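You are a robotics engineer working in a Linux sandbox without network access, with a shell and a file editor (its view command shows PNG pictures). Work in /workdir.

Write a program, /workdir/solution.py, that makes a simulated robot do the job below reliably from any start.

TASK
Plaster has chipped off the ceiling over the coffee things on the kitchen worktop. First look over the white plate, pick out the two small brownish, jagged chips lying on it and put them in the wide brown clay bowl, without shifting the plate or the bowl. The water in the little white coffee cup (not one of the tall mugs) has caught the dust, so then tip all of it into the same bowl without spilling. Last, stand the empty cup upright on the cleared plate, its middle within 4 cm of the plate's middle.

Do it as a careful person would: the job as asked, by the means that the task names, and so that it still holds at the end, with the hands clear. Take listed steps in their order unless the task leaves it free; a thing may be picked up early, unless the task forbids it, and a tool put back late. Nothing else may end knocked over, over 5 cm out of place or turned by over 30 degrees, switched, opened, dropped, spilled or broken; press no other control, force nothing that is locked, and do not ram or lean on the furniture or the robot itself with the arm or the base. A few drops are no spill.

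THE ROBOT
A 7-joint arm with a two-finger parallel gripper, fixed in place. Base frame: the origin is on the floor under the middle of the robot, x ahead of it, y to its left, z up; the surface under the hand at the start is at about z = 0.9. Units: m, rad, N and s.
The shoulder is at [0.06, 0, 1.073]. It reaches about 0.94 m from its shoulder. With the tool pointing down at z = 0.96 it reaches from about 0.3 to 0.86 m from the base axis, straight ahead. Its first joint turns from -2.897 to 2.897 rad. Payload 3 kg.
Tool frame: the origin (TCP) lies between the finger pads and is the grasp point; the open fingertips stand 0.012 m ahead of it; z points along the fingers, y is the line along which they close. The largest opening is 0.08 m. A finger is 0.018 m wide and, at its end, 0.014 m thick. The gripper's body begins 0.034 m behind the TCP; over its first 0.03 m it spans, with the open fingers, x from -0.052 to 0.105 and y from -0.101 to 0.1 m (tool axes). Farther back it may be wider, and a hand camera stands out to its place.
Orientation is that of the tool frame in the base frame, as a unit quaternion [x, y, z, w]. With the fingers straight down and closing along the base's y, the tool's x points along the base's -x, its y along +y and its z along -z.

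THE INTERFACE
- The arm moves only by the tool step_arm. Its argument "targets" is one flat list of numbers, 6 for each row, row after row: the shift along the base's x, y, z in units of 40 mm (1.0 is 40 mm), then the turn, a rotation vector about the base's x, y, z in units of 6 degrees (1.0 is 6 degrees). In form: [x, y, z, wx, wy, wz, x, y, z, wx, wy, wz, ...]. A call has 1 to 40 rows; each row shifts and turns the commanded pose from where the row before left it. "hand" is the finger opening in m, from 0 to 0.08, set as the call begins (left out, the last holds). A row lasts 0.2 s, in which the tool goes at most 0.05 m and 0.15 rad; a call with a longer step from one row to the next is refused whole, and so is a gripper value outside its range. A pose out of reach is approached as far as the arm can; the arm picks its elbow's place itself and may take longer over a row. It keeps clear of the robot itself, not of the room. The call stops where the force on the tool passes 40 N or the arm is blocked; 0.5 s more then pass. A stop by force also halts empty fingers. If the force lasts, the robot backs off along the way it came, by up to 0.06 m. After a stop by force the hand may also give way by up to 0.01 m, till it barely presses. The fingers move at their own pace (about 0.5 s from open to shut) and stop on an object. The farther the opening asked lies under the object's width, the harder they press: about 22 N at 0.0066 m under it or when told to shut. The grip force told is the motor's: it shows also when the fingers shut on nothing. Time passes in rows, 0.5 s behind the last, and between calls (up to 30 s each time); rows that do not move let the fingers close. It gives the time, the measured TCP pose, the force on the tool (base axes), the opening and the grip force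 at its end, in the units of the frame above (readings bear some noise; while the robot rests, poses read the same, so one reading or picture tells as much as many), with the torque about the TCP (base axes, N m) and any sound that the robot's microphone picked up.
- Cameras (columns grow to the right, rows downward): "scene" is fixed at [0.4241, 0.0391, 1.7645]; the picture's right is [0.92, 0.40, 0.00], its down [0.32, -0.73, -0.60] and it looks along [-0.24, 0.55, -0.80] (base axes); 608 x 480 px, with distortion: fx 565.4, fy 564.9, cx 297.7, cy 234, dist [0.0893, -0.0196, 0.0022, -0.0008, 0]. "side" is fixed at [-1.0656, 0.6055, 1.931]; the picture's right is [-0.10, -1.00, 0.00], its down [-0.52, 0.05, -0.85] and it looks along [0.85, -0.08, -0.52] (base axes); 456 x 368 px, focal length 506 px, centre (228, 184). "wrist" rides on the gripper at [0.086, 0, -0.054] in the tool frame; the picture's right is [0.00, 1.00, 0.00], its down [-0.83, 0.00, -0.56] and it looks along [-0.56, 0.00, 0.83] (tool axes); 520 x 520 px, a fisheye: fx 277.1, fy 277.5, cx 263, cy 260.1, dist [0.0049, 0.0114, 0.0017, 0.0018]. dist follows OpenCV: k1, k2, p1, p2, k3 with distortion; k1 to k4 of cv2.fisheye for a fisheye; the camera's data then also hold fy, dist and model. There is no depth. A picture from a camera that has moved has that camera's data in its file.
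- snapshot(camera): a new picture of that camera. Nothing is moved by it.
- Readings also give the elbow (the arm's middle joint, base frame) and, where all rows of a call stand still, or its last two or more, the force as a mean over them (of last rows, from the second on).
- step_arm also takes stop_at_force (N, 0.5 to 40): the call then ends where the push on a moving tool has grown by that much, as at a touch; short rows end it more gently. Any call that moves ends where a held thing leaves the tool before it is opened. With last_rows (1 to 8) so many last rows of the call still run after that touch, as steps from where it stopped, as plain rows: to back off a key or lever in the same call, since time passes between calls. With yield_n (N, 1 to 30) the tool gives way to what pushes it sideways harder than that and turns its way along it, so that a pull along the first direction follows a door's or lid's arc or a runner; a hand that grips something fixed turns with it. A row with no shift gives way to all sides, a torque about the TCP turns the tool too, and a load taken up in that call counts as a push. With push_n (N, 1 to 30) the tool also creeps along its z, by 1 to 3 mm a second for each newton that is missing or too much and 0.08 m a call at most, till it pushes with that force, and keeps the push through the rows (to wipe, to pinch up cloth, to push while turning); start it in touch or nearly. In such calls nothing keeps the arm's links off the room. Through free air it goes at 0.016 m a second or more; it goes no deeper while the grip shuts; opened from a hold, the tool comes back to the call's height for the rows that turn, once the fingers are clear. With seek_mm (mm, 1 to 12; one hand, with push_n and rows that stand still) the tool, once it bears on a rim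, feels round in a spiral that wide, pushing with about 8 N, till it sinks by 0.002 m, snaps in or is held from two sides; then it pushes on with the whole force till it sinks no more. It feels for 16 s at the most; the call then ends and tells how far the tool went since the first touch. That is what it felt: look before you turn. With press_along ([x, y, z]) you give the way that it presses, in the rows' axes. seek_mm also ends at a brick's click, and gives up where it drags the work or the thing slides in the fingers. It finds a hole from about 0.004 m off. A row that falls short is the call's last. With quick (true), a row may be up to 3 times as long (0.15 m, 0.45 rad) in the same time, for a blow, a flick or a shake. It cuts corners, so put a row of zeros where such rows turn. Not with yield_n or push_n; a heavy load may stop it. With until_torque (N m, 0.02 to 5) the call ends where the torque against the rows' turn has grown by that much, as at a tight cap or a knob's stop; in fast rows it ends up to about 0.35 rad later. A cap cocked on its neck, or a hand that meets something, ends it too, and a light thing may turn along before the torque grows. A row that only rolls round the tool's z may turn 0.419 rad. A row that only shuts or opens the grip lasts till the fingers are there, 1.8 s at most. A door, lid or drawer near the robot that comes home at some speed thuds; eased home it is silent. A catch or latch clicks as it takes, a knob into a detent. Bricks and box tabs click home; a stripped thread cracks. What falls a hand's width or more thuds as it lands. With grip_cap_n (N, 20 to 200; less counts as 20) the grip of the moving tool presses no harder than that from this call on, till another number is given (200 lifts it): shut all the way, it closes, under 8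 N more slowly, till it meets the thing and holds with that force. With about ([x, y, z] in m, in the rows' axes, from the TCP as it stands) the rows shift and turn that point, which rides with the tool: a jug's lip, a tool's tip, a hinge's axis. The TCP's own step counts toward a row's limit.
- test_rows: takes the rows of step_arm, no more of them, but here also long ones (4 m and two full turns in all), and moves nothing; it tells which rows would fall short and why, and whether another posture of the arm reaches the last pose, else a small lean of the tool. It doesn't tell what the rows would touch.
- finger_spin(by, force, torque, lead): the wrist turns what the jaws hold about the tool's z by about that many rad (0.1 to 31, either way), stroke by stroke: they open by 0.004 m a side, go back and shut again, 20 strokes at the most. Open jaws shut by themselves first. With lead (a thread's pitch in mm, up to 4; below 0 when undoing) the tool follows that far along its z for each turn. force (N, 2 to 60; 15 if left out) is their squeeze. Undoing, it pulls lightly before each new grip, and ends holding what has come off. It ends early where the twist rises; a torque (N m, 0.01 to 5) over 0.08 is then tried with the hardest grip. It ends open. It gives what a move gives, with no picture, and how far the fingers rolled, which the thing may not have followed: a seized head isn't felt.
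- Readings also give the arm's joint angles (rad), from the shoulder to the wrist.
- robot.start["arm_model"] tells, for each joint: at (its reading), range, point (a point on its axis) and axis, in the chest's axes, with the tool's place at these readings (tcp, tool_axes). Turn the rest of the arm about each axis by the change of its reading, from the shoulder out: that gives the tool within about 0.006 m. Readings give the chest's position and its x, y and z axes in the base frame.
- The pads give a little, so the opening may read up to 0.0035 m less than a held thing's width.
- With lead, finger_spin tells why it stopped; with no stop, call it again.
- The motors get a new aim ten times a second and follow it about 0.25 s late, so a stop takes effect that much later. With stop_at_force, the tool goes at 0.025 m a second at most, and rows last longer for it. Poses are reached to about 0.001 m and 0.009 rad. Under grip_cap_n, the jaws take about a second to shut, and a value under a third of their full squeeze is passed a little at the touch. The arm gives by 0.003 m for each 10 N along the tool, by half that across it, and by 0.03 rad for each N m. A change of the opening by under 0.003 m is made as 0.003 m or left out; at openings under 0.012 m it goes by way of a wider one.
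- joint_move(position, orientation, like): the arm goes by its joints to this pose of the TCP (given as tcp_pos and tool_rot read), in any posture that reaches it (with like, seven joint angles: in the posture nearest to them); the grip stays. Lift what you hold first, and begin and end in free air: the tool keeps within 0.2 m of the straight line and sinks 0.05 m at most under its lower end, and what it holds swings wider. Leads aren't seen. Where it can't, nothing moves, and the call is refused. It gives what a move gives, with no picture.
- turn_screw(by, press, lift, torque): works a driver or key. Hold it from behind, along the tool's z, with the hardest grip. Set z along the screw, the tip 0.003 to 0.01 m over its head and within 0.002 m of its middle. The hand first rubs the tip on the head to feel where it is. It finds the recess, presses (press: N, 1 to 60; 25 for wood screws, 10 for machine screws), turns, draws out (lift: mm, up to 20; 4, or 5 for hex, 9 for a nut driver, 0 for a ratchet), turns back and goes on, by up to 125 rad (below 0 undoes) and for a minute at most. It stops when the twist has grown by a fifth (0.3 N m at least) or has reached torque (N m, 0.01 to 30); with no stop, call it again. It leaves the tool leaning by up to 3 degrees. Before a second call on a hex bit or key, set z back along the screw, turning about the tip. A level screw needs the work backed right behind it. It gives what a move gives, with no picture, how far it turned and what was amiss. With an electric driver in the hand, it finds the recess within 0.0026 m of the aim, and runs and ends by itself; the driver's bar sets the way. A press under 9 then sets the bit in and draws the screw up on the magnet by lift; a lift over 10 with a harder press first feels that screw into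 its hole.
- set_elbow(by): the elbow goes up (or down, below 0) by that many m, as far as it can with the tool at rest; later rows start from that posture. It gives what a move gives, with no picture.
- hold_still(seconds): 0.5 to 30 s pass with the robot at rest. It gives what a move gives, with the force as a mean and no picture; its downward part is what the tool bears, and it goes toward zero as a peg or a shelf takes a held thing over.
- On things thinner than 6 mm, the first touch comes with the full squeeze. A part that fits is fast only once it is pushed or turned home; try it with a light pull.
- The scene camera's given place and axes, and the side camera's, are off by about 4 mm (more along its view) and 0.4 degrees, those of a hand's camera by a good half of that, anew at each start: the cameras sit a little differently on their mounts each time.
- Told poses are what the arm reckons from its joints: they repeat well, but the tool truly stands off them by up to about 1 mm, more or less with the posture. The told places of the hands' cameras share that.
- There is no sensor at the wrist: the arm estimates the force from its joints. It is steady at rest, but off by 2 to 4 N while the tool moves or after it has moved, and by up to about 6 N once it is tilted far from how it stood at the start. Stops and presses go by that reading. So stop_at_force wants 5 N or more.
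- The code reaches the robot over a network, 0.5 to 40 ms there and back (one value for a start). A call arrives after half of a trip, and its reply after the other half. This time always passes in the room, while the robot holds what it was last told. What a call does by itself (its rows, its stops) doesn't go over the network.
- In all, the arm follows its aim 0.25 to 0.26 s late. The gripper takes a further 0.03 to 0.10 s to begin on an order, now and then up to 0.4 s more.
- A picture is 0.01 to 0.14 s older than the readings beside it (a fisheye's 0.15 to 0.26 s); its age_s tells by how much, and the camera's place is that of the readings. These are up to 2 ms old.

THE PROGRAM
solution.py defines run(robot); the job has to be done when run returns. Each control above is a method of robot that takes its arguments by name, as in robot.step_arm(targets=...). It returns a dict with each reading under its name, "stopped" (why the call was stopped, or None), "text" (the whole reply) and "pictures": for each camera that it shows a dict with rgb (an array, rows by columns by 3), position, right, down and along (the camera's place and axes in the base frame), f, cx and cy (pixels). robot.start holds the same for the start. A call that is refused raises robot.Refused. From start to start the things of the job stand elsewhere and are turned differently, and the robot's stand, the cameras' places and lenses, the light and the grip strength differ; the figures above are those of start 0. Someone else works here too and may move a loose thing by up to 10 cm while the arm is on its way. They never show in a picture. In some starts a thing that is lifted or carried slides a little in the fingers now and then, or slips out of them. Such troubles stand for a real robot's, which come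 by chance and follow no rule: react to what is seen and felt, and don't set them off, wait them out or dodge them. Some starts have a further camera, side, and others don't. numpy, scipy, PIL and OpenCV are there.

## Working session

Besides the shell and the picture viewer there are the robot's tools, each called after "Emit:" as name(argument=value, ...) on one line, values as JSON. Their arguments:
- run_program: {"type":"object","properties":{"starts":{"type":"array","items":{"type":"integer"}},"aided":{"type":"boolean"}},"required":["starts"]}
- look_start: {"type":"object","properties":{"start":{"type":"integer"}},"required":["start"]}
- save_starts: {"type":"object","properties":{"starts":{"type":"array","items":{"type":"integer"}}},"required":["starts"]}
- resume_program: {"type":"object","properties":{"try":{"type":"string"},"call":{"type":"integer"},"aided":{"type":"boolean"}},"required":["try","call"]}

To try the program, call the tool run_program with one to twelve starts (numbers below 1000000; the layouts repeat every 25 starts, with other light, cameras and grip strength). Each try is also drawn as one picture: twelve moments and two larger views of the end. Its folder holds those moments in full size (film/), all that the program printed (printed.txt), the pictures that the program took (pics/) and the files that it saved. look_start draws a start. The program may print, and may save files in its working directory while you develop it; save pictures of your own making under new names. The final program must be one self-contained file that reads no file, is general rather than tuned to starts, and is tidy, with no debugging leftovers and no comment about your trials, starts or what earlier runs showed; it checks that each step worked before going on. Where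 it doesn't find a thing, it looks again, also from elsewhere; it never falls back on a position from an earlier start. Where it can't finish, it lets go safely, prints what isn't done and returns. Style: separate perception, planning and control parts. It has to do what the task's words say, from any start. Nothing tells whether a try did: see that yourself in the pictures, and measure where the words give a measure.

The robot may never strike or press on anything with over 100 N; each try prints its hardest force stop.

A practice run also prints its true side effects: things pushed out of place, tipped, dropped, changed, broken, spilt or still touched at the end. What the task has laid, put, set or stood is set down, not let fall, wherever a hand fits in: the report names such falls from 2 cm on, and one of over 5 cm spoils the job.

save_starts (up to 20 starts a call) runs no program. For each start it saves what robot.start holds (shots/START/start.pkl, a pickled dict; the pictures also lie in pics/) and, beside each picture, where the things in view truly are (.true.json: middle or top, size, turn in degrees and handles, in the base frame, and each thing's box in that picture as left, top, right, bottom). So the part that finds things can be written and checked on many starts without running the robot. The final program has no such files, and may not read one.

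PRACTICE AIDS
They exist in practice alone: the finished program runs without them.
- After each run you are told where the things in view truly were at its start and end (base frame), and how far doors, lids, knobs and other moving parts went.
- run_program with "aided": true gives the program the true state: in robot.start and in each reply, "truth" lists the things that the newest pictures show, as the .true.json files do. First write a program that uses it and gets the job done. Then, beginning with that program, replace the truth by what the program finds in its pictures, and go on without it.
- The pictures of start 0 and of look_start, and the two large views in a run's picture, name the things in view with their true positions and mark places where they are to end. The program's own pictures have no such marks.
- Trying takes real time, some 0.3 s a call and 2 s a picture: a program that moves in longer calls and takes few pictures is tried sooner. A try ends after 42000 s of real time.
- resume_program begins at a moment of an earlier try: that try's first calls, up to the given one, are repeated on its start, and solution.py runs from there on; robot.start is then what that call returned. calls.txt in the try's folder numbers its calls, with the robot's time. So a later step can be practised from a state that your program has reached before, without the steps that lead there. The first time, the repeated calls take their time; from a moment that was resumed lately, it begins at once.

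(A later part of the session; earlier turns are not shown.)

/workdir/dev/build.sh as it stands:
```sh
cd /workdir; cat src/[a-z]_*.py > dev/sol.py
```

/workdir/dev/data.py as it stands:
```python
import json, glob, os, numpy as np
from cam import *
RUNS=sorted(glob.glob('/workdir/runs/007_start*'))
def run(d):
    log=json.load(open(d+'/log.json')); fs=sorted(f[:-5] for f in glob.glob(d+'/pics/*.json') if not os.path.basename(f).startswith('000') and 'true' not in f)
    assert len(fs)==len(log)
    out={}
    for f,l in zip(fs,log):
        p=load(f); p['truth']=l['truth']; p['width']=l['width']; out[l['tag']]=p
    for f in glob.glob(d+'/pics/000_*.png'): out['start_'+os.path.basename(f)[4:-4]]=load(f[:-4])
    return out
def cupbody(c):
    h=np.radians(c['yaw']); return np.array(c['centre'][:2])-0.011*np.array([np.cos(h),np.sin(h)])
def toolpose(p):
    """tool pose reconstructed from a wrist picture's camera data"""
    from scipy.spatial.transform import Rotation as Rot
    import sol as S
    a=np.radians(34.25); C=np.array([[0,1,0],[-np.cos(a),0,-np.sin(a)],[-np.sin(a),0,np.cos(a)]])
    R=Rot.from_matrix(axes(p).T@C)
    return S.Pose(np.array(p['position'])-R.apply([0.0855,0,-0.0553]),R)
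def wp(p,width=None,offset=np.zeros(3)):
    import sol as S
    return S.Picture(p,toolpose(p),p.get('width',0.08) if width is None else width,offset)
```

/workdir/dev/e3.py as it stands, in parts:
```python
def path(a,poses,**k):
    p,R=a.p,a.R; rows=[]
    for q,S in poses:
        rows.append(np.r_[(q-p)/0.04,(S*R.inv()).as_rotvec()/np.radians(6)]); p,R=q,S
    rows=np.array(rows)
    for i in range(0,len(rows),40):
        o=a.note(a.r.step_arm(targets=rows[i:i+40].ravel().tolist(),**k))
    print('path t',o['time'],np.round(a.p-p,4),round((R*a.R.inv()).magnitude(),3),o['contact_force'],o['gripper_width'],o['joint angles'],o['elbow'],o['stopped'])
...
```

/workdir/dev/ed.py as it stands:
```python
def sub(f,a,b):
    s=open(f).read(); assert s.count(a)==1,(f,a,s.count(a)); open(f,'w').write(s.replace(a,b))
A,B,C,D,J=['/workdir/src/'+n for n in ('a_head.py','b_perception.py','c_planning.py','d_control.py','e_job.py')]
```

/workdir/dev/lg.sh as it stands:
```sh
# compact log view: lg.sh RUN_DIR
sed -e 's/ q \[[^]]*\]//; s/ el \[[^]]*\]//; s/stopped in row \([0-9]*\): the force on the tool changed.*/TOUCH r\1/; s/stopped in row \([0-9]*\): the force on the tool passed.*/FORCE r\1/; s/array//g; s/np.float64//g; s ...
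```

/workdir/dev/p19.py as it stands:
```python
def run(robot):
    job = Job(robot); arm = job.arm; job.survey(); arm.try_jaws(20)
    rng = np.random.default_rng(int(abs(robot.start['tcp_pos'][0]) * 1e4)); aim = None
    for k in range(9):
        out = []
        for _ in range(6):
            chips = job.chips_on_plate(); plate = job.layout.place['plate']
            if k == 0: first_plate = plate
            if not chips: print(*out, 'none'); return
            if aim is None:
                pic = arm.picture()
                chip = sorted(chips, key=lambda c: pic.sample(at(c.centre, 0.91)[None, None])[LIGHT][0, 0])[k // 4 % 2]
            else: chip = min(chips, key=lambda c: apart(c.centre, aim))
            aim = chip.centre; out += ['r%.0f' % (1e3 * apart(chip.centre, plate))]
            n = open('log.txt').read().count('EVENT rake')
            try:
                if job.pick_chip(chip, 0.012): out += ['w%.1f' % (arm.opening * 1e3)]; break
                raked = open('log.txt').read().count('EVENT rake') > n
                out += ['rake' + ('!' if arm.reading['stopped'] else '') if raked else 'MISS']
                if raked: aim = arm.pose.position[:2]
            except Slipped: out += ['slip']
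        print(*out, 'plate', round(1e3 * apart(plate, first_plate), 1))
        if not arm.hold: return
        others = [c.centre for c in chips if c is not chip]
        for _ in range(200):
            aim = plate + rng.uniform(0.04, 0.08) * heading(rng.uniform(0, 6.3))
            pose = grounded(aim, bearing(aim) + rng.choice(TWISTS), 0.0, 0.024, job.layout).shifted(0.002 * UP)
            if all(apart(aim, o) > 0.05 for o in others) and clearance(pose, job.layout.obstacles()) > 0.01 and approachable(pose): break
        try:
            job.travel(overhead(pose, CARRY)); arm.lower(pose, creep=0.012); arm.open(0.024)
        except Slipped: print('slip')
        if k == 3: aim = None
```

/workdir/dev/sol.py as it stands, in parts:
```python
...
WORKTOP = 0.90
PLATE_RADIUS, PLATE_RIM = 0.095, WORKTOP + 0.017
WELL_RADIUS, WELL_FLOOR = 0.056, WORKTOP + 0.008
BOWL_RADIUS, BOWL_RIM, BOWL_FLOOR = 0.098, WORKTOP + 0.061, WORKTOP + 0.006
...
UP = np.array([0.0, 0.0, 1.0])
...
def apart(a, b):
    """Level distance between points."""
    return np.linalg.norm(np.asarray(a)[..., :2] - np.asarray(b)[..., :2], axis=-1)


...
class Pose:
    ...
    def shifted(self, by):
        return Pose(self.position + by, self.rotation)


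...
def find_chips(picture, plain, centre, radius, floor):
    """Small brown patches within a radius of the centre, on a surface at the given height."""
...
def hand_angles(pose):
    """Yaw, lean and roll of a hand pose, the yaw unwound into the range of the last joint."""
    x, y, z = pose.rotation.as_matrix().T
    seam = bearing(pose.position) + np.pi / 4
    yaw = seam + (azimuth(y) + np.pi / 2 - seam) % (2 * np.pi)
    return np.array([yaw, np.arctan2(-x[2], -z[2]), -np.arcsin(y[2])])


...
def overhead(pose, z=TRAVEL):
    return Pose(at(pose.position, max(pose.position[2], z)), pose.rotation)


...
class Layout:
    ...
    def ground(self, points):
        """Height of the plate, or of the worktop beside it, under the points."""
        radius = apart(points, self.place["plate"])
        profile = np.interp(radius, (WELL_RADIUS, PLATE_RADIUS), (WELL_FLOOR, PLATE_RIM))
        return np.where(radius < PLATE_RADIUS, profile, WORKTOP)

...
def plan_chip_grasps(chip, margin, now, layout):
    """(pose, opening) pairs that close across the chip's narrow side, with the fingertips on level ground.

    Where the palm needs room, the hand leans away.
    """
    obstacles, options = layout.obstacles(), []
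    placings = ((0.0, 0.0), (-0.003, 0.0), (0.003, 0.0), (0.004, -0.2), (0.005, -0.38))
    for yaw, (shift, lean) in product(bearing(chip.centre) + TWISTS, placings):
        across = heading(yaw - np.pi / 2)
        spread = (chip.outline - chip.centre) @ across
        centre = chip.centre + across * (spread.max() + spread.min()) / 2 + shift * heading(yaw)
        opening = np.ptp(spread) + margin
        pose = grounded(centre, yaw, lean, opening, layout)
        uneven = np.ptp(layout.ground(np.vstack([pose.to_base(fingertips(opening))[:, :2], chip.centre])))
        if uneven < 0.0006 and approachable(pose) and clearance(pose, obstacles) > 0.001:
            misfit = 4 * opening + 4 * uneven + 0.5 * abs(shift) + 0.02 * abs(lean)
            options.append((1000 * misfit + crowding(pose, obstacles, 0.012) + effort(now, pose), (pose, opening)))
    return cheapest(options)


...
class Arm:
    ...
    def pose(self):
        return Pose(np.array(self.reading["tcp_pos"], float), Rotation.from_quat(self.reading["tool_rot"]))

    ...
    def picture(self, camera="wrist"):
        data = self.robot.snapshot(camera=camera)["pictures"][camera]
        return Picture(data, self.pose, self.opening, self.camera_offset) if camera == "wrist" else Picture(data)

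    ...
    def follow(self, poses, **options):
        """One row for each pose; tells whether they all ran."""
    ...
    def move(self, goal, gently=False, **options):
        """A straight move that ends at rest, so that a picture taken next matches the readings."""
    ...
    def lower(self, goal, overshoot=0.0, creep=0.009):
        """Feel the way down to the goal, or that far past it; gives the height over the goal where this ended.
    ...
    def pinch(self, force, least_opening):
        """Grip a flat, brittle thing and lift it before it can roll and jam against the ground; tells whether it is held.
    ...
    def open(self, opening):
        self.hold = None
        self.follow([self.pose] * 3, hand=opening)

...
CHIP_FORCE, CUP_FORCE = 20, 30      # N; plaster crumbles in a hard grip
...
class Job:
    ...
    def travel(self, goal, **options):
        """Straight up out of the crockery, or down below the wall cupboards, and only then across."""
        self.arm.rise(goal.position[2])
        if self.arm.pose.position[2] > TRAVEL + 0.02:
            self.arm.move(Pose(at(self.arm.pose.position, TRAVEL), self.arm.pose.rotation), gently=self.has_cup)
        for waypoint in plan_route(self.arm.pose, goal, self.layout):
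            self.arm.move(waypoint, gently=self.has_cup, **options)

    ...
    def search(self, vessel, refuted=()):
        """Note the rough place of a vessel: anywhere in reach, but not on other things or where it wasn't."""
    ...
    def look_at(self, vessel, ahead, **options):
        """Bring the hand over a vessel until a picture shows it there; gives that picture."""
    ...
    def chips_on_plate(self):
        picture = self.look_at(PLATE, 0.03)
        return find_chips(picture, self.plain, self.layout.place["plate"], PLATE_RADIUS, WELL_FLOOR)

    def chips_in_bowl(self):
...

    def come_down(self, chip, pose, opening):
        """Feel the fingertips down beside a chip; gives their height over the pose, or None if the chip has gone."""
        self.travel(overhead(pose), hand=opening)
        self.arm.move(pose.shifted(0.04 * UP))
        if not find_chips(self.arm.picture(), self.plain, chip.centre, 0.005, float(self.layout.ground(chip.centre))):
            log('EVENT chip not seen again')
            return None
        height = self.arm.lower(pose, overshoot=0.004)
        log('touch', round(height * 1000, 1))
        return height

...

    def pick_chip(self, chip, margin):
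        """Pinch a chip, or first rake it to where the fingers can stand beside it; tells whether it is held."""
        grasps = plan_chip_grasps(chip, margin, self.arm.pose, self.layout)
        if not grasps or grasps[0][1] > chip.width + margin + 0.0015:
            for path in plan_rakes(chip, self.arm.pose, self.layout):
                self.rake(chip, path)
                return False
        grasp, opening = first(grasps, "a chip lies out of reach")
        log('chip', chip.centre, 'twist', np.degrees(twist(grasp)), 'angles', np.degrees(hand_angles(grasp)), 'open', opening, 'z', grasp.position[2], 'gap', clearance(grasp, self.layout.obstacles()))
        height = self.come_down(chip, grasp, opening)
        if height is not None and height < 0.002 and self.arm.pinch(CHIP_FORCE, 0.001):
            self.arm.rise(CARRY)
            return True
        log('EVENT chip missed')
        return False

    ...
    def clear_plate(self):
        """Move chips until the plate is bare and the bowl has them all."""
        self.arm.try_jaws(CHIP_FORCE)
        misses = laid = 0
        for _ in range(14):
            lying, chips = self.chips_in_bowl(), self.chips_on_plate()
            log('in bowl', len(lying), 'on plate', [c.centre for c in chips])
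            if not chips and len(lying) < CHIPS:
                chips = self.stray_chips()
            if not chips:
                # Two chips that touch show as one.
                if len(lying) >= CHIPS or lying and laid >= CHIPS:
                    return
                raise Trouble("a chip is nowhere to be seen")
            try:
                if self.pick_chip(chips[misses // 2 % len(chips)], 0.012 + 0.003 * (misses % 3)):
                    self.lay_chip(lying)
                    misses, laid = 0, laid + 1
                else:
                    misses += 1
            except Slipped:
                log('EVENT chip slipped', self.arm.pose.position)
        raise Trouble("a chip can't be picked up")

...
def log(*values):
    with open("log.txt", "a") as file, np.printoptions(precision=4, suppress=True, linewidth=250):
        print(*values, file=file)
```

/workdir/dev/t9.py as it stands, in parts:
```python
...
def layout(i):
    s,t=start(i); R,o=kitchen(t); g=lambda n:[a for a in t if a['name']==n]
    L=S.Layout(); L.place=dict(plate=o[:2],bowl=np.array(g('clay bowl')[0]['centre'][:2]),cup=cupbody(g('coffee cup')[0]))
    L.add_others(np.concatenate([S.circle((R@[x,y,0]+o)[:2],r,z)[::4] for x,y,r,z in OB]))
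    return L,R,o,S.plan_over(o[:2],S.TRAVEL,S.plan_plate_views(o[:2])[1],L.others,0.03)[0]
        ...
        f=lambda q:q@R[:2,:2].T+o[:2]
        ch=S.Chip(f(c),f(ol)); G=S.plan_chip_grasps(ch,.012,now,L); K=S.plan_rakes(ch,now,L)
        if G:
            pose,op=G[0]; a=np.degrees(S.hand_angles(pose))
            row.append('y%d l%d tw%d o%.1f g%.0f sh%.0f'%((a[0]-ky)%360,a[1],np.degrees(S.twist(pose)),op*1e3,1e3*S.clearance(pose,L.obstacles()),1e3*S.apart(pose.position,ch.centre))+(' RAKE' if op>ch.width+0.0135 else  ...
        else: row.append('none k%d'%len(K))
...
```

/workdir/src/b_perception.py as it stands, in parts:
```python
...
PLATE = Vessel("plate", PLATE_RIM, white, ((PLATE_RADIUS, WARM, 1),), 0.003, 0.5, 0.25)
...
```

```bash
cd /workdir; for s in 600 611 624; do echo == $s; grep -A6 "EVENT rake" runs/064_start$s/log.txt | sed 's/ q \[.*\] el \[[^]]*\]//' | cut -c1-150 | tail -15; done; grep -c "not seen again" runs/064_*/log.txt; grep "measure plate" runs/064_start624/log.txt | cut -c1-50
```

```text
== 600
EVENT chip not seen again
  rows 7 [0.269, 0.4801, 1.0296] err [-0.5 -0.3 -0.4] F [-0.6, -0.1, 1.3] w 0.0 20.4 
  rows 6 [0.1924, 0.5545, 1.0304] err [0.8 0.4 0.4] F [-0.1, -1.3, -0.3] w 0.0 20.6 
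measure plate 0.86 [0.2106 0.5309] 0.095 1.0
EVENT rake [0.2538 0.4992] [309.4376 -14.3239  -0.    ] 14
  rows 6 [0.2696, 0.48, 1.0293] err [ 0.1 -0.2 -0.7] F [-2.6, 0.0, 0.0] w 0.0 20.2 
  rows 5 [0.269, 0.4811, 0.9665] err [-0.5  0.9  0.1] F [0.1, 0.5, 0.7] w 0.0 20.5 
EVENT chip not seen again
  rows 7 [0.2688, 0.4802, 1.03] err [-0.2 -0.9  0. ] F [-1.2, 0.1, -0.2] w 0.0 20.2 
  rows 6 [0.1917, 0.555, 1.0301] err [0.1 0.8 0.1] F [0.0, 0.2, -0.3] w 0.0 20.9 
measure plate 0.86 [0.2106 0.5308] 0.0951 1.0
EVENT rake [0.2539 0.4992] [309.5154 -14.3239  -0.    ] 14
  rows 6 [0.27, 0.4799, 1.0303] err [ 0.4 -0.3  0.3] F [-0.9, 0.7, 0.2] w 0.0 20.5 
  rows 5 [0.2691, 0.48, 0.9661] err [-0.5 -0.2 -0.3] F [-1.3, 0.7, 0.6] w 0.0 20.3 
EVENT chip not seen again
== 611
EVENT chip not seen again
  rows 7 [0.2615, 0.5036, 1.0302] err [-0.6  0.2  0.2] F [-0.8, 1.4, 2.2] w 0.0 19.0 
  rows 6 [0.2611, 0.6103, 1.0301] err [-0.  -0.3  0.1] F [1.0, 0.8, 0.9] w 0.0 18.6 
measure plate 0.87 [0.2613 0.5808] 0.0957 1.0
EVENT rake [0.2616 0.5286] [270.3553 -14.3239  -0.    ] 15
  rows 6 [0.2616, 0.5029, 1.03] err [-0.2 -0.2  0. ] F [0.0, 2.5, 0.3] w 0.0 19.0 
  rows 5 [0.2621, 0.503, 0.9657] err [ 0.3 -0.1 -0.1] F [-0.3, 2.0, 1.9] w 0.0 19.0 
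EVENT chip not seen again
  rows 7 [0.2615, 0.5037, 1.0298] err [-0.6  0.7 -0.2] F [-0.6, 1.5, 2.2] w 0.0 18.6 
  rows 6 [0.2611, 0.6106, 1.0299] err [ 0.3 -0.2 -0.1] F [0.1, 0.2, 2.2] w 0.0 18.8 
measure plate 0.87 [0.2618 0.5808] 0.0952 1.0
EVENT rake [0.2621 0.5289] [270.3601 -14.3239  -0.    ] 15
  rows 6 [0.2627, 0.5035, 1.0303] err [0.5 0.3 0.3] F [0.1, 0.8, 1.4] w 0.0 19.2 
  rows 5 [0.262, 0.5027, 0.9653] err [-0.2 -0.5 -0.5] F [0.6, 0.3, 0.7] w 0.0 19.1 
EVENT chip not seen again
== 624
EVENT chip not seen again
  rows 7 [0.5966, 0.1389, 1.0297] err [-0.4 -0.3 -0.3] F [-0.8, 0.8, -0.4] w 0.0 14.8 
  rows 6 [0.6006, 0.2554, 1.0305] err [0.  0.3 0.5] F [-0.8, 1.8, 0.3] w 0.0 14.9 
measure plate 0.84 [0.5992 0.2255] 0.095 1.0
EVENT rake [0.5974 0.1634] [268.3044 -14.3239  -0.    ] 17
  rows 6 [0.597, 0.1397, 1.0298] err [ 0.3  0.1 -0.2] F [0.7, 1.0, -0.4] w 0.0 15.2 
  rows 5 [0.5965, 0.1398, 0.9679] err [-0.2  0.2  0.2] F [0.6, 1.3, -0.5] w 0.0 15.1 
EVENT chip not seen again
  rows 7 [0.5959, 0.14, 1.0304] err [-0.6  0.2  0.4] F [0.1, 1.2, 0.2] w 0.0 14.6 
  rows 6 [0.6014, 0.2548, 1.0295] err [ 1.  -0.7 -0.5] F [-0.2, 1.8, 0.2] w 0.0 14.3 
measure plate 0.84 [0.5991 0.2251] 0.0949 1.0
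EVENT rake [0.5974 0.1631] [268.3881 -14.3239  -0.    ] 17
  rows 6 [0.5966, 0.1396, 1.03] err [-0.1  0.4  0. ] F [-0.5, 1.5, -0.7] w 0.0 15.1 
  rows 5 [0.5967, 0.1393, 0.968] err [0.  0.1 0.3] F [-0.7, 0.1, 0.4] w 0.0 15.0 
EVENT chip not seen again
runs/064_start600/log.txt:6
runs/064_start611/log.txt:6
runs/064_start624/log.txt:6
measure plate 0.8 [0.5942 0.2235] 0.096 1.0
measure plate 0.8 [0.5945 0.228 ] 0.0961 1.0
measure plate 0.8 [0.5945 0.228 ] 0.0961 1.0
measure plate 0.84 [0.5941 0.2257] 0.0951 1.0
measure plate 0.83 [0.5993 0.2257] 0.0948 1.0
measure plate 0.84 [0.5992 0.2256] 0.095 1.0
measure plate 0.85 [0.5991 0.2253] 0.095 1.0
measure plate 0.85 [0.5993 0.2251] 0.0949 1.0
measure plate 0.84 [0.5992 0.2255] 0.095 1.0
measure plate 0.84 [0.5991 0.2251] 0.0949 1.0
```

```bash
cd /workdir/dev; cat > e6.py <<'E'
from ed import *
s=open(J).read()
a=s.index('    def come_down'); b=s.index('    def pick_chip')
s=s[:a]+'''    def reach_for(self, chip, pose, opening):
        """Bring the open fingers to just above a pose by a chip; tells whether the chip still lies there."""
        self.travel(overhead(pose), hand=opening)
        self.arm.move(pose.shifted(0.04 * UP))
        return bool(find_chips(self.arm.picture(), self.plain, chip.centre, 0.005, float(self.layout.ground(chip.centre))))

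    def rake(self, chip, path):
        """Feel the shut fingers down behind a chip, and sweep them along just over the plate."""
        log('EVENT rake', chip.centre, np.degrees(hand_angles(path[0])), len(path))
        if self.reach_for(chip, path[0], 0.05):
            self.arm.open(0.0)
            height = max(self.arm.lower(path[0], overshoot=0.004), 0) + 0.0005
            self.arm.follow([pose.shifted(height * UP) for pose in path], stop_at_force=12)

'''+s[b:]
open(J,'w').write(s)
sub(J,'''        height = self.come_down(chip, grasp, opening)
        if height is not None and height < 0.002 and self.arm.pinch(CHIP_FORCE, 0.001):
''','''        standing = self.reach_for(chip, grasp, opening) and self.arm.lower(grasp, overshoot=0.004) < 0.002
        log('touch', round((self.arm.pose.position[2] - grasp.position[2]) * 1000, 1))
        if standing and self.arm.pinch(CHIP_FORCE, 0.001):
''')
E
python3 e6.py; sh build.sh; cd ..; cat dev/sol.py dev/p19.py > solution.py
```

```text
(no output)
```

Emit:
run_program(starts=[600,611,624], aided=true)

```text
start 600: the program crashed; ended at 406 s after 187 calls; force stops 0; side effects: plate was pushed out of place; picture: runs/065_start600/film.png
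truly, at the start (base frame, m): plaster flake middle [0.179, 0.511, 0.91], turned 0.0 degrees; clay bowl middle [0.481, 0.532, 0.931], turned 97.0 degrees; plaster flake middle [0.24, 0.55, 0.91], turned 1.0 degrees; coffee cup middle [0.254, 0.681, 0.926], turned 84.0 degrees; side plate middle [0.21, 0.53, 0.908], turned 0.0 degrees; cleaning cloth middle [-0.14, 0.579, 0.905], its own corners [[-0.184, 0.525, 0.903], [-0.179, 0.523, 0.905], [-0.177, 0.524, 0.906], [-0.182, 0.527, 0.909]], 27% lying open; cream pot middle [0.025, 0.815, 0.933], turned 0.0 degrees
truly, at the end (base frame, m): plaster flake middle [0.22, 0.545, 0.912], turned -82.0 degrees; clay bowl middle [0.481, 0.532, 0.931], turned 97.0 degrees; plaster flake middle [0.135, 0.604, 0.911], turned -144.0 degrees; coffee cup middle [0.254, 0.681, 0.926], turned 84.0 degrees; side plate middle [0.171, 0.578, 0.908], turned 4.0 degrees; cream pot middle [0.025, 0.815, 0.933], turned 0.0 degrees; mug middle [0.175, 0.881, 0.947], turned 80.0 degrees; mug middle [0.346, 0.808, 0.947], turned 10.0 degrees; mug middle [0.069, 0.903, 0.947], turned 170.0 degrees; cleaning cloth middle [-0.14, 0.579, 0.905], its own corners [[-0.184, 0.525, 0.903], [-0.179, 0.523, 0.905], [-0.177, 0.524, 0.906], [-0.182, 0.527, 0.909]], 27% lying open; mug middle [0.275, 0.899, 0.947], turned -20.0 degrees; cinnamon jar middle [0.01, 0.935, 0.944], turned 0.0 degrees; crock lid middle [0.455, 0.83, 1.086], turned 0.0 degrees; storage crock middle [0.455, 0.83, 0.985], turned 0.0 degrees; upturned funnel middle [-0.06, 0.94, 0.967], turned 0.0 degrees
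truly, parts that move: oven timer dial turns from 0 (shut) to 270 (open) degrees: -0 at the start, -0 to -0 on the way, -0 at the end; narrow base cupboard door turns from 0 (shut) to 80 (open) degrees: 0 at the start, 0 to 0 on the way, 0 at the end
r39 MISS r16 w13.4 plate 0.0
r55 rake r32 w12.9 plate 1.2
r53 rake r20 w12.9 plate 0.3
r52 rake r27 w12.9 plate 2.2
r35 w14.6 plate 2.0
r61 rake r24 w14.6 plate 2.7
r42 w14.8 plate 3.6
r43 rake r26 w14.8 plate 3.0
Traceback (most recent call last):
  File "solution.py", line 1187, in run
    if job.pick_chip(chip, 0.012): out += ['w%.1f' % (arm.opening * 1e3)]; break
       ~~~~~~~~~~~~~^^^^^^^^^^^^^
  File "solution.py", line 993, in pick_chip
    grasp, opening = first(grasps, "a chip lies out of reach")
                     ~~~~~^^^^^^^^^^^^^^^^^^^^^^^^^^^^^^^^^^^^
  File "solution.py", line 827, in first
    raise Trouble(trouble)
<run_path>.Trouble: a chip lies out of reach

start 611: the program ran to its end; ended at 468 s after 214 calls; force stops 0; side effects: none; picture: runs/065_start611/film.png
truly, at the start (base frame, m): plaster flake middle [0.229, 0.561, 0.91], turned 0.0 degrees; clay bowl middle [0.488, 0.574, 0.931], turned -92.0 degrees; plaster flake middle [0.29, 0.6, 0.91], turned 1.0 degrees; coffee cup middle [0.07, 0.478, 0.926], turned -107.0 degrees; side plate middle [0.26, 0.58, 0.908], turned 0.0 degrees; cleaning cloth middle [-0.09, 0.629, 0.905], its own corners [[-0.134, 0.575, 0.903], [-0.129, 0.573, 0.905], [-0.127, 0.574, 0.906], [-0.132, 0.577, 0.909]], 27% lying open
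truly, at the end (base frame, m): plaster flake middle [0.271, 0.546, 0.911], turned 158.0 degrees; clay bowl middle [0.488, 0.574, 0.931], turned -92.0 degrees; plaster flake middle [0.213, 0.605, 0.911], turned 92.0 degrees; coffee cup middle [0.07, 0.478, 0.926], turned -107.0 degrees; side plate middle [0.261, 0.588, 0.908], turned 0.0 degrees; programme dial middle [0.091, 0.462, 0.763], turned to 0.0 degrees (shut 0.0, open 300.0); mug middle [0.396, 0.858, 0.947], turned 10.0 degrees; spin speed dial middle [-0.01, 0.462, 0.755], turned to 60.0 degrees (shut 0.0, open 120.0); cleaning cloth middle [-0.09, 0.629, 0.905], its own corners [[-0.134, 0.575, 0.903], [-0.129, 0.573, 0.905], [-0.127, 0.574, 0.906], [-0.132, 0.577, 0.909]], 27% lying open; cream pot middle [0.075, 0.865, 0.933], turned 0.0 degrees; mug middle [0.225, 0.931, 0.947], turned 80.0 degrees; mug middle [0.325, 0.949, 0.947], turned -20.0 degrees; storage crock middle [0.505, 0.88, 0.985], turned 0.0 degrees; half load button middle [-0.108, 0.471, 0.757], slid to -0.0 (shut 0.0, open 0.004); mug middle [0.119, 0.953, 0.947], turned 170.0 degrees; crock lid middle [0.505, 0.88, 1.086], turned 0.0 degrees
truly, parts that move: programme dial turns from 0 (shut) to 300 (open) degrees: 0 at the start, 0 to 0 on the way, 0 at the end; spin speed dial turns from 0 (shut) to 120 (open) degrees: 60 at the start, 60 to 60 on the way, 60 at the end; oven timer dial turns from 0 (shut) to 270 (open) degrees: -0 at the start, -0 to -0 on the way, -0 at the end; half load button slides from 0 (shut) to 4 (open) mm: -0 at the start, -0 to -0 on the way, -0 at the end; washer start button slides from 0 (shut) to 4 (open) mm: -0 at the start, -0 to -0 on the way, -0 at the end; washer power button slides from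 0 (shut) to 4 (open) mm: -0 at the start, -0 to -0 on the way, -0 at the end
r38 w4.8 plate 0.0
r51 rake r25 w4.8 plate 2.8
r61 rake r23 MISS r49 rake r35 w13.2 plate 10.2
r46 rake r23 w12.9 plate 9.5
r39 w14.6 plate 9.8
slip
r60 rake r19 w16.2 plate 9.5
r54 rake r22 w14.8 plate 9.5
r62 rake r21 w15.1 plate 9.0
r59 rake r33 w14.8 plate 8.0

start 624: the program ran to its end; ended at 442 s after 198 calls; force stops 0; side effects: none; picture: runs/065_start624/film.png
truly, at the start (base frame, m): plaster flake middle [0.559, 0.234, 0.91], turned -45.0 degrees; clay bowl middle [0.829, 0.078, 0.931], turned 107.0 degrees; plaster flake middle [0.629, 0.219, 0.91], turned -44.0 degrees; coffee cup middle [0.413, 0.263, 0.926], turned 151.0 degrees; side plate middle [0.594, 0.226, 0.908], turned -45.0 degrees
truly, at the end (base frame, m): plaster flake middle [0.561, 0.21, 0.91], turned 127.0 degrees; clay bowl middle [0.829, 0.078, 0.931], turned 107.0 degrees; plaster flake middle [0.645, 0.224, 0.91], turned 152.0 degrees; coffee cup middle [0.413, 0.263, 0.926], turned 151.0 degrees; side plate middle [0.596, 0.229, 0.908], turned -45.0 degrees; mug middle [0.887, 0.326, 0.947], turned -35.0 degrees; cleaning cloth middle [0.381, 0.508, 0.905], its own corners [[0.312, 0.501, 0.903], [0.314, 0.497, 0.905], [0.316, 0.496, 0.906], [0.314, 0.501, 0.909]], 27% lying open; cream pot middle [0.665, 0.559, 0.933], turned -45.0 degrees; oven timer dial middle [0.591, -0.124, 0.785], turned to -0.0 degrees (shut 0.0, open 270.0); mug middle [0.817, 0.499, 0.947], turned 35.0 degrees; mug middle [0.901, 0.441, 0.947], turned -65.0 degrees; storage crock middle [0.979, 0.265, 0.985], turned -45.0 degrees; crock lid middle [0.979, 0.265, 1.086], turned -45.0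 degrees
truly, parts that move: oven timer dial turns from 0 (shut) to 270 (open) degrees: -0 at the start, -0 to -0 on the way, -0 at the end
r39 w3.6 plate 0.0
r62 rake r26 w3.9 plate 0.4
r53 rake r27 w4.8 plate 1.6
r54 rake r15 w4.5 plate 1.1
r35 w14.7 plate 1.8
r53 rake r21 w14.7 plate 1.8
r51 rake r22 w15.0 plate 2.0
r43 rake r20 w16.2 plate 1.5
r43 rake r23 w15.0 plate 3.7
```

```bash
cd /workdir; f() { sed 's/ q \[.*\] el \[[^]]*\]//' $1 | cut -c1-165; }; f runs/065_start600/log.txt | tail -22; echo; f runs/065_start600/log.txt | grep -m1 -B9 "chip missed"; echo;  f runs/065_start611/log.txt | grep -m1 -B9 -A4 "chip missed"; grep quick runs/065_*/log.txt
```

```text
  rows 20 [0.234, 0.5153, 0.9205] err [0.5 0.6 4.5] F [-0.4, -1.7, 0.3] w 0.0241 0.1 stopped in row 18: the force on the tool changed by as much as was asked; the co
touch 0.5
  rows 5 [0.2337, 0.515, 0.9407] err [-0.3 -0.3  0.2] F [-0.9, 1.1, -0.5] w 0.0148 16.8 
  rows 7 [0.2336, 0.5145, 1.0055] err [-0.1 -0.5 -0.5] F [-1.2, -0.8, -0.3] w 0.0148 16.7 
  rows 28 [0.2514, 0.4941, 1.0052] err [-0.   0.1 -0.6] F [-0.3, 1.2, -0.5] w 0.0148 17.0 
  rows 27 [0.2681, 0.4744, 1.0063] err [-0.2 -0.3  0.3] F [-1.4, 0.6, -0.6] w 0.0148 16.7 
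  rows 25 [0.2685, 0.4748, 0.9302] err [ 0.2  0.1 -0.8] F [0.3, -1.2, 1.1] w 0.0148 17.1 
  rows 3 [0.2685, 0.4748, 0.9302] err [0. 0. 0.] F [0.4, -1.1, 1.2] w 0.0238 0.2 
  rows 9 [0.2687, 0.4741, 1.0305] err [ 0.2 -0.7  0.5] F [-1.3, -0.7, -1.3] w 0.0238 0.1 
  rows 10 [0.2412, 0.5331, 1.0293] err [ 0.1  1.  -0.7] F [-0.2, -0.2, -0.2] w 0.0238 0.1 
measure plate 0.87 [0.2113 0.5278] 0.095 1.0
EVENT rake [0.2675 0.4782] [304.2156 -14.3239  -0.    ] 22
  rows 26 [0.2827, 0.4546, 1.0295] err [-0.4 -0.6 -0.5] F [-1.1, 0.7, 0.2] w 0.0498 0.1 
  rows 4 [0.2829, 0.4557, 0.9713] err [-0.2  0.5  0.5] F [-0.5, 1.2, 0.8] w 0.0498 0.0 
  rows 3 [0.2829, 0.4557, 0.9714] err [0.  0.  0.1] F [-0.5, 1.2, 0.8] w 0.0 0.1 
  rows 20 [0.2835, 0.4548, 0.9266] err [ 0.4 -0.4 -0.2] F [-1.3, 0.4, 0.2] w 0.0 0.0 
  rows 22 [0.2475, 0.5079, 0.9226] err [-0.2  0.6  0.2] F [-1.0, 0.1, -0.6] w 0.0 0.1 
  rows 10 [0.2478, 0.508, 1.0297] err [ 0.3  0.1 -0.3] F [-0.4, 0.1, 0.1] w 0.0 0.0 
  rows 5 [0.1946, 0.5529, 1.03] err [0.1 0.2 0. ] F [0.3, -0.2, -0.4] w 0.0 0.0 
measure plate 0.59 [0.1716 0.5772] 0.0951 0.8
  rows 5 [0.1546, 0.6016, 1.0307] err [-0.2 -0.4  0.7] F [-0.9, -0.7, -0.6] w 0.0 0.0 
measure plate 0.84 [0.1713 0.5775] 0.095 1.0

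  rows 3 [0.2362, 0.523, 1.041] err [0. 0. 0.] F [-1.3, 0.0, -0.2] w 0.0798 0.1 
  rows 7 [0.2431, 0.5311, 1.0299] err [-0.7 -0.  -0.1] F [-0.5, -0.3, 0.3] w 0.0798 0.0 
measure plate 0.86 [0.2102 0.5305] 0.095 1.0
chip [0.2438 0.5498] twist 130.01612572424622 angles [201.5157  -0.      -0.    ] open 0.021913237171684377 z 0.92 gap 0.001999999999999988
  rows 5 [0.2439, 0.549, 1.03] err [ 0.  -0.5  0. ] F [-0.6, 0.0, -0.3] w 0.0314 0.1 
  rows 5 [0.2441, 0.5496, 0.9598] err [ 0.2  0.1 -0.2] F [0.4, -0.8, -0.3] w 0.0213 0.2 
  rows 20 [0.2441, 0.5502, 0.9212] err [0.2 0.7 5.2] F [-1.0, -0.8, 1.0] w 0.0213 0.1 stopped in row 19: the force on the tool changed by as much as was asked; the c
touch 1.2
  rows 5 [0.2439, 0.55, 0.9406] err [-0.2 -0.2 -0.6] F [-1.1, -0.6, -0.3] w 0.0 22.3 
EVENT chip missed

  rows 5 [0.272, 0.6111, 1.0287] err [-0.1  0.5 -1.3] F [0.6, 1.2, 2.3] w 0.0006 0.0 
measure plate 0.87 [0.262  0.5819] 0.0953 1.0
chip [0.2706 0.6037] twist 265.0015506647684 angles [335.7673  -0.      -0.    ] open 0.019823615392143876 z 0.92 gap 0.015417547799276003
  rows 20 [0.2705, 0.6037, 1.0307] err [-0.2 -0.1  0.7] F [-0.4, 0.2, 1.7] w 0.0196 0.2 
  rows 5 [0.2706, 0.6035, 0.9605] err [-0.1 -0.3  0.5] F [-0.6, 0.0, 1.7] w 0.0196 0.1 
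  rows 20 [0.2708, 0.6043, 0.9204] err [0.1 0.5 4.4] F [-0.5, 1.6, 1.3] w 0.0196 0.0 stopped in row 20: the force on the tool changed by as much as was asked; the co
touch 0.4
  rows 5 [0.2709, 0.6039, 0.9403] err [ 0.1 -0.4 -0.1] F [-0.5, 1.7, 1.3] w 0.0 8.6 
  rows 3 [0.2708, 0.6039, 0.9402] err [ 0.  -0.4 -0.2] F [-0.5, 1.6, 1.4] w 0.0 8.1 
EVENT chip missed
  rows 9 [0.2709, 0.6042, 1.0298] err [ 0.1  0.3 -0.2] F [-0.6, 0.8, 0.1] w 0.0 7.9 
  rows 4 [0.2345, 0.5941, 1.0298] err [-0.1 -0.1 -0.2] F [1.1, 1.7, 0.4] w 0.0 8.4 
measure plate 0.86 [0.2652 0.5889] 0.0952 1.0
EVENT rake [0.309  0.6105] [371.9458 -14.3239  -0.    ] 13
runs/065_start600/log.txt:quick False 2.8999999999999986
runs/065_start611/log.txt:quick False 2.700000000000003
runs/065_start624/log.txt:quick False 3.1000000000000014
```

```bash
cd /workdir/dev
cat > t26.py <<'E'
import re,glob,numpy as np
for d in sorted(glob.glob('../runs/065_*')):
    L=open(d+'/log.txt').read().split('\n'); plate=None; flat=[]; rk=[]
    for i,l in enumerate(L):
        m=re.match(r'measure plate \S+ \[(.*?)\]',l)
        if m: plate=np.array(m.group(1).split(),float)
        if l.startswith('touch'):
            p=np.array(eval(re.search(r'(\[.*?\])',L[i-1]).group(1))); flat.append((round(1e3*np.linalg.norm(p[:2]-plate)),float(l.split()[1])))
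        if l.startswith('EVENT rake'):
            k=next(j for j in range(i,i+12) if L[j].startswith('  rows 3 ') and ' w 0.000' in L[j]+'000' or L[j].startswith('  rows 3 ') and ' w 0.0 ' in L[j])
            j=k+1
            while L[j+1].startswith('  rows 2 '): j+=2
            p=np.array(eval(re.search(r'(\[.*?\])',L[j]).group(1))); r=np.linalg.norm(p[:2]-plate)-0.0057
            rk.append((round(r*1e3),round((p[2]-0.01385-0.908)*1e3,1),'' if 'stopped' in L[j] else 'free', '!' if 'stopped' in L[j+1] else ''))
    print(d[-3:],'pinch',sorted(flat)); print('   rake edge r, height',sorted(rk))
E
python3 t26.py | sed 's/np.float64//g'
```

```text
600 pinch [(15, 0.8), (21, 0.7), (24, 0.9), (26, 0.5), (27, 0.8), (30, 1.2), (35, 0.6), (39, 1.2), (42, 1.1)]
   rake edge r, height [(63, (3.7), '', ''), (68, (4.4), '', ''), (70, (5.2), '', ''), (72, (6.1), '', ''), (82, (9.2), '', ''), (97, (4.7), 'free', '')]
611 pinch [(21, 0.2), (21, 0.3), (22, 0.2), (23, 0.3), (24, 0.4), (25, 0.4), (31, -0.0), (35, 0.5), (36, 0.5), (38, 0.0)]
   rake edge r, height [(64, (3.3), '', ''), (68, (4.6), '', ''), (69, (4.7), '', ''), (74, (5.2), '', ''), (77, (7.9), '', ''), (78, (6.7), '', ''), (80, (7.3), '', ''), (82, (7.9), '', '')]
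624 pinch [(15, 0.0), (19, 0.1), (21, 0.0), (21, 0.2), (22, 0.1), (26, 0.3), (27, 0.1), (36, 0.4), (39, 0.1)]
   rake edge r, height [(61, (1.9), '', ''), (61, (2.2), '', ''), (71, (5.0), '', ''), (72, (5.2), '', ''), (74, (5.3), '', ''), (74, (5.6), '', ''), (82, (7.4), '', '')]
```

```bash
cd /workdir/dev; grep -n "WELL_RADIUS" ../src/*.py; cat > e7.py <<'E'
from ed import *
sub(A,"WELL_RADIUS, WELL_FLOOR = 0.056, WORKTOP + 0.008","WELL_RADIUS, WELL_FLOOR, PLATE_SLOPE = 0.054, WORKTOP + 0.008, 0.255")
sub(C,"        profile = np.interp(radius, (WELL_RADIUS, PLATE_RADIUS), (WELL_FLOOR, PLATE_RIM))\n        return np.where(radius < PLATE_RADIUS, profile, WORKTOP)",
      "        return np.where(radius < PLATE_RADIUS, WELL_FLOOR + PLATE_SLOPE * np.maximum(radius - WELL_RADIUS, 0), WORKTOP)")
sub(J,'''            height = max(self.arm.lower(path[0], overshoot=0.004), 0) + 0.0005
            self.arm.follow([pose.shifted(height * UP) for pose in path], stop_at_force=12)
''','''            felt = self.arm.lower(path[0], overshoot=0.002)
            beyond_rim = apart(path[0].position, self.layout.place["plate"]) > PLATE_RADIUS
            height = max(felt, 0.002 if beyond_rim else 0.0) + 0.0005
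            self.arm.follow([pose.shifted(height * UP) for pose in path[:1] * 2 + path], stop_at_force=12)
''')
sub(J,'''    def pick_chip(self, chip, margin):
        """Pinch a chip, or first rake it to where the fingers can stand beside it; tells whether it is held."""
''','''    def pick_chip(self, chip, spare):
        """Pinch a chip, or first rake it to where the fingers can stand beside it; tells whether it is held."""
        margin = max(0.012, 0.024 - chip.width) + spare
''')
sub(J,"0.012 + 0.003 * (misses % 3)","0.002 * (misses % 3)")
sub(J,'''        picture = self.look_at(PLATE, 0.03)
        return find_chips(picture, self.plain, self.layout.place["plate"], PLATE_RADIUS, WELL_FLOOR)
''','''        """The chips on the plate, from its middle outward."""
        picture, plate = self.look_at(PLATE, 0.03), self.layout.place["plate"]
        chips = find_chips(picture, self.plain, plate, PLATE_RADIUS, WELL_FLOOR)
        return sorted(chips, key=lambda chip: apart(chip.centre, plate))
''')
sub(J,"for _ in range(14):","for _ in range(16):")
E
python3 e7.py; sh build.sh; sed -i 's/G=S.plan_chip_grasps(ch,.012,now,L)/mg=max(.012,.024-ch.width); G=S.plan_chip_grasps(ch,mg,now,L)/; s/op>ch.width+0.0135/op>ch.width+mg+0.0015/' t9.py; python3 t9.py
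```

```text
../src/a_head.py:14:WELL_RADIUS, WELL_FLOOR = 0.056, WORKTOP + 0.008
../src/c_planning.py:114:        profile = np.interp(radius, (WELL_RADIUS, PLATE_RADIUS), (WELL_FLOOR, PLATE_RIM))
0 y196 l0 tw120 o24.1 g34 sh3 k10 | y211 l0 tw140 o24.5 g6 sh0 k6
1 y17 l0 tw295 o24.0 g37 sh3 k10 | y207 l0 tw130 o24.3 g37 sh0 k10
2 y206 l0 tw135 o24.5 g37 sh0 k10 | y206 l0 tw140 o24.3 g37 sh0 k10
3 y206 l0 tw135 o24.5 g37 sh0 k10 | y206 l0 tw140 o24.3 g37 sh0 k10
4 y199 l0 tw130 o24.1 g12 sh3 k10 | y209 l0 tw145 o24.4 g15 sh0 k6
5 y206 l0 tw135 o24.5 g30 sh0 k10 | y206 l0 tw140 o24.3 g24 sh0 k10
6 y197 l0 tw115 o24.0 g12 sh3 k10 | y207 l0 tw130 o24.3 g37 sh0 k10
7 y196 l0 tw120 o24.1 g28 sh3 k10 | y201 l0 tw129 o24.2 g22 sh3 k4
8 y197 l0 tw125 o24.0 g37 sh3 k10 | y208 l0 tw140 o24.3 g33 sh0 k10
9 y197 l0 tw120 o24.0 g37 sh3 k10 | y207 l0 tw135 o24.3 g14 sh0 k10
10 y206 l0 tw135 o24.5 g37 sh0 k10 | y206 l0 tw140 o24.3 g37 sh0 k10
11 y197 l0 tw125 o24.0 g22 sh3 k10 | y208 l0 tw140 o24.3 g27 sh0 k6
12 y196 l0 tw120 o24.1 g35 sh3 k10 | y206 l0 tw135 o24.3 g37 sh0 k10
13 y200 l0 tw125 o24.2 g37 sh3 k10 | y209 l0 tw139 o24.4 g37 sh0 k10
14 y196 l0 tw120 o24.1 g14 sh3 k10 | y206 l0 tw135 o24.3 g37 sh0 k10
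15 y199 l0 tw120 o24.0 g12 sh3 k10 | y208 l0 tw135 o24.3 g37 sh0 k10
16 y197 l0 tw120 o24.0 g12 sh3 k10 | y207 l0 tw135 o24.3 g37 sh0 k10
17 y196 l0 tw115 o24.1 g30 sh3 k10 | y206 l0 tw130 o24.3 g37 sh0 k10
18 y206 l0 tw135 o24.5 g37 sh0 k10 | y206 l0 tw140 o24.3 g29 sh0 k6
19 y199 l0 tw130 o24.1 g33 sh3 k10 | y209 l0 tw145 o24.4 g37 sh0 k10
20 y20 l0 tw305 o24.2 g20 sh3 k10 | y209 l0 tw139 o24.4 g35 sh0 k10
21 y200 l0 tw125 o24.2 g37 sh3 k10 | y209 l0 tw139 o24.4 g37 sh0 k10
22 y197 l0 tw125 o24.0 g37 sh3 k10 | y208 l0 tw140 o24.3 g37 sh0 k10
23 y197 l0 tw120 o23.9 g37 sh3 k10 | y206 l0 tw135 o24.3 g37 sh0 k10
24 y19 l0 tw310 o24.1 g36 sh3 k10 | y210 l0 tw145 o24.4 g37 sh0 k10
```

```bash
cd /workdir; python3 - <<'E'
import sys; sys.path.insert(0,'/workdir/dev')
from ed import *
sub(C,"0.5 * abs(shift) + 0.02","0.3 * abs(shift) + 0.02")
s=open('/workdir/dev/p19.py').read()
s=s.replace("job.pick_chip(chip, 0.012)","job.pick_chip(chip, 0.0)").replace("rng.uniform(0.04, 0.08)","rng.uniform(0.066, 0.084)").replace("range(9)","range(6)").replace("k // 4 % 2","k // 3 % 2").replace("k == 3","k == 2")
s=s.replace("out += ['r%.0f' % (1e3 * apart(chip.centre, plate))]","out += ['(%.0f) r%.0f' % (1e3 * apart(plate, last), 1e3 * apart(chip.centre, plate))]; last = plate")
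s=s.replace("aim = None\n    for k","aim = None; last = job.layout.place['plate']\n    for k").replace("job.layout).shifted(0.002 * UP)","job.layout).shifted(0.003 * UP)").replace("arm.open(0.024)","arm.open(0.02)")
open('/workdir/dev/p19.py','w').write(s)
E
sh dev/build.sh; cat dev/sol.py dev/p19.py > solution.py
```

```text
(no output)
```

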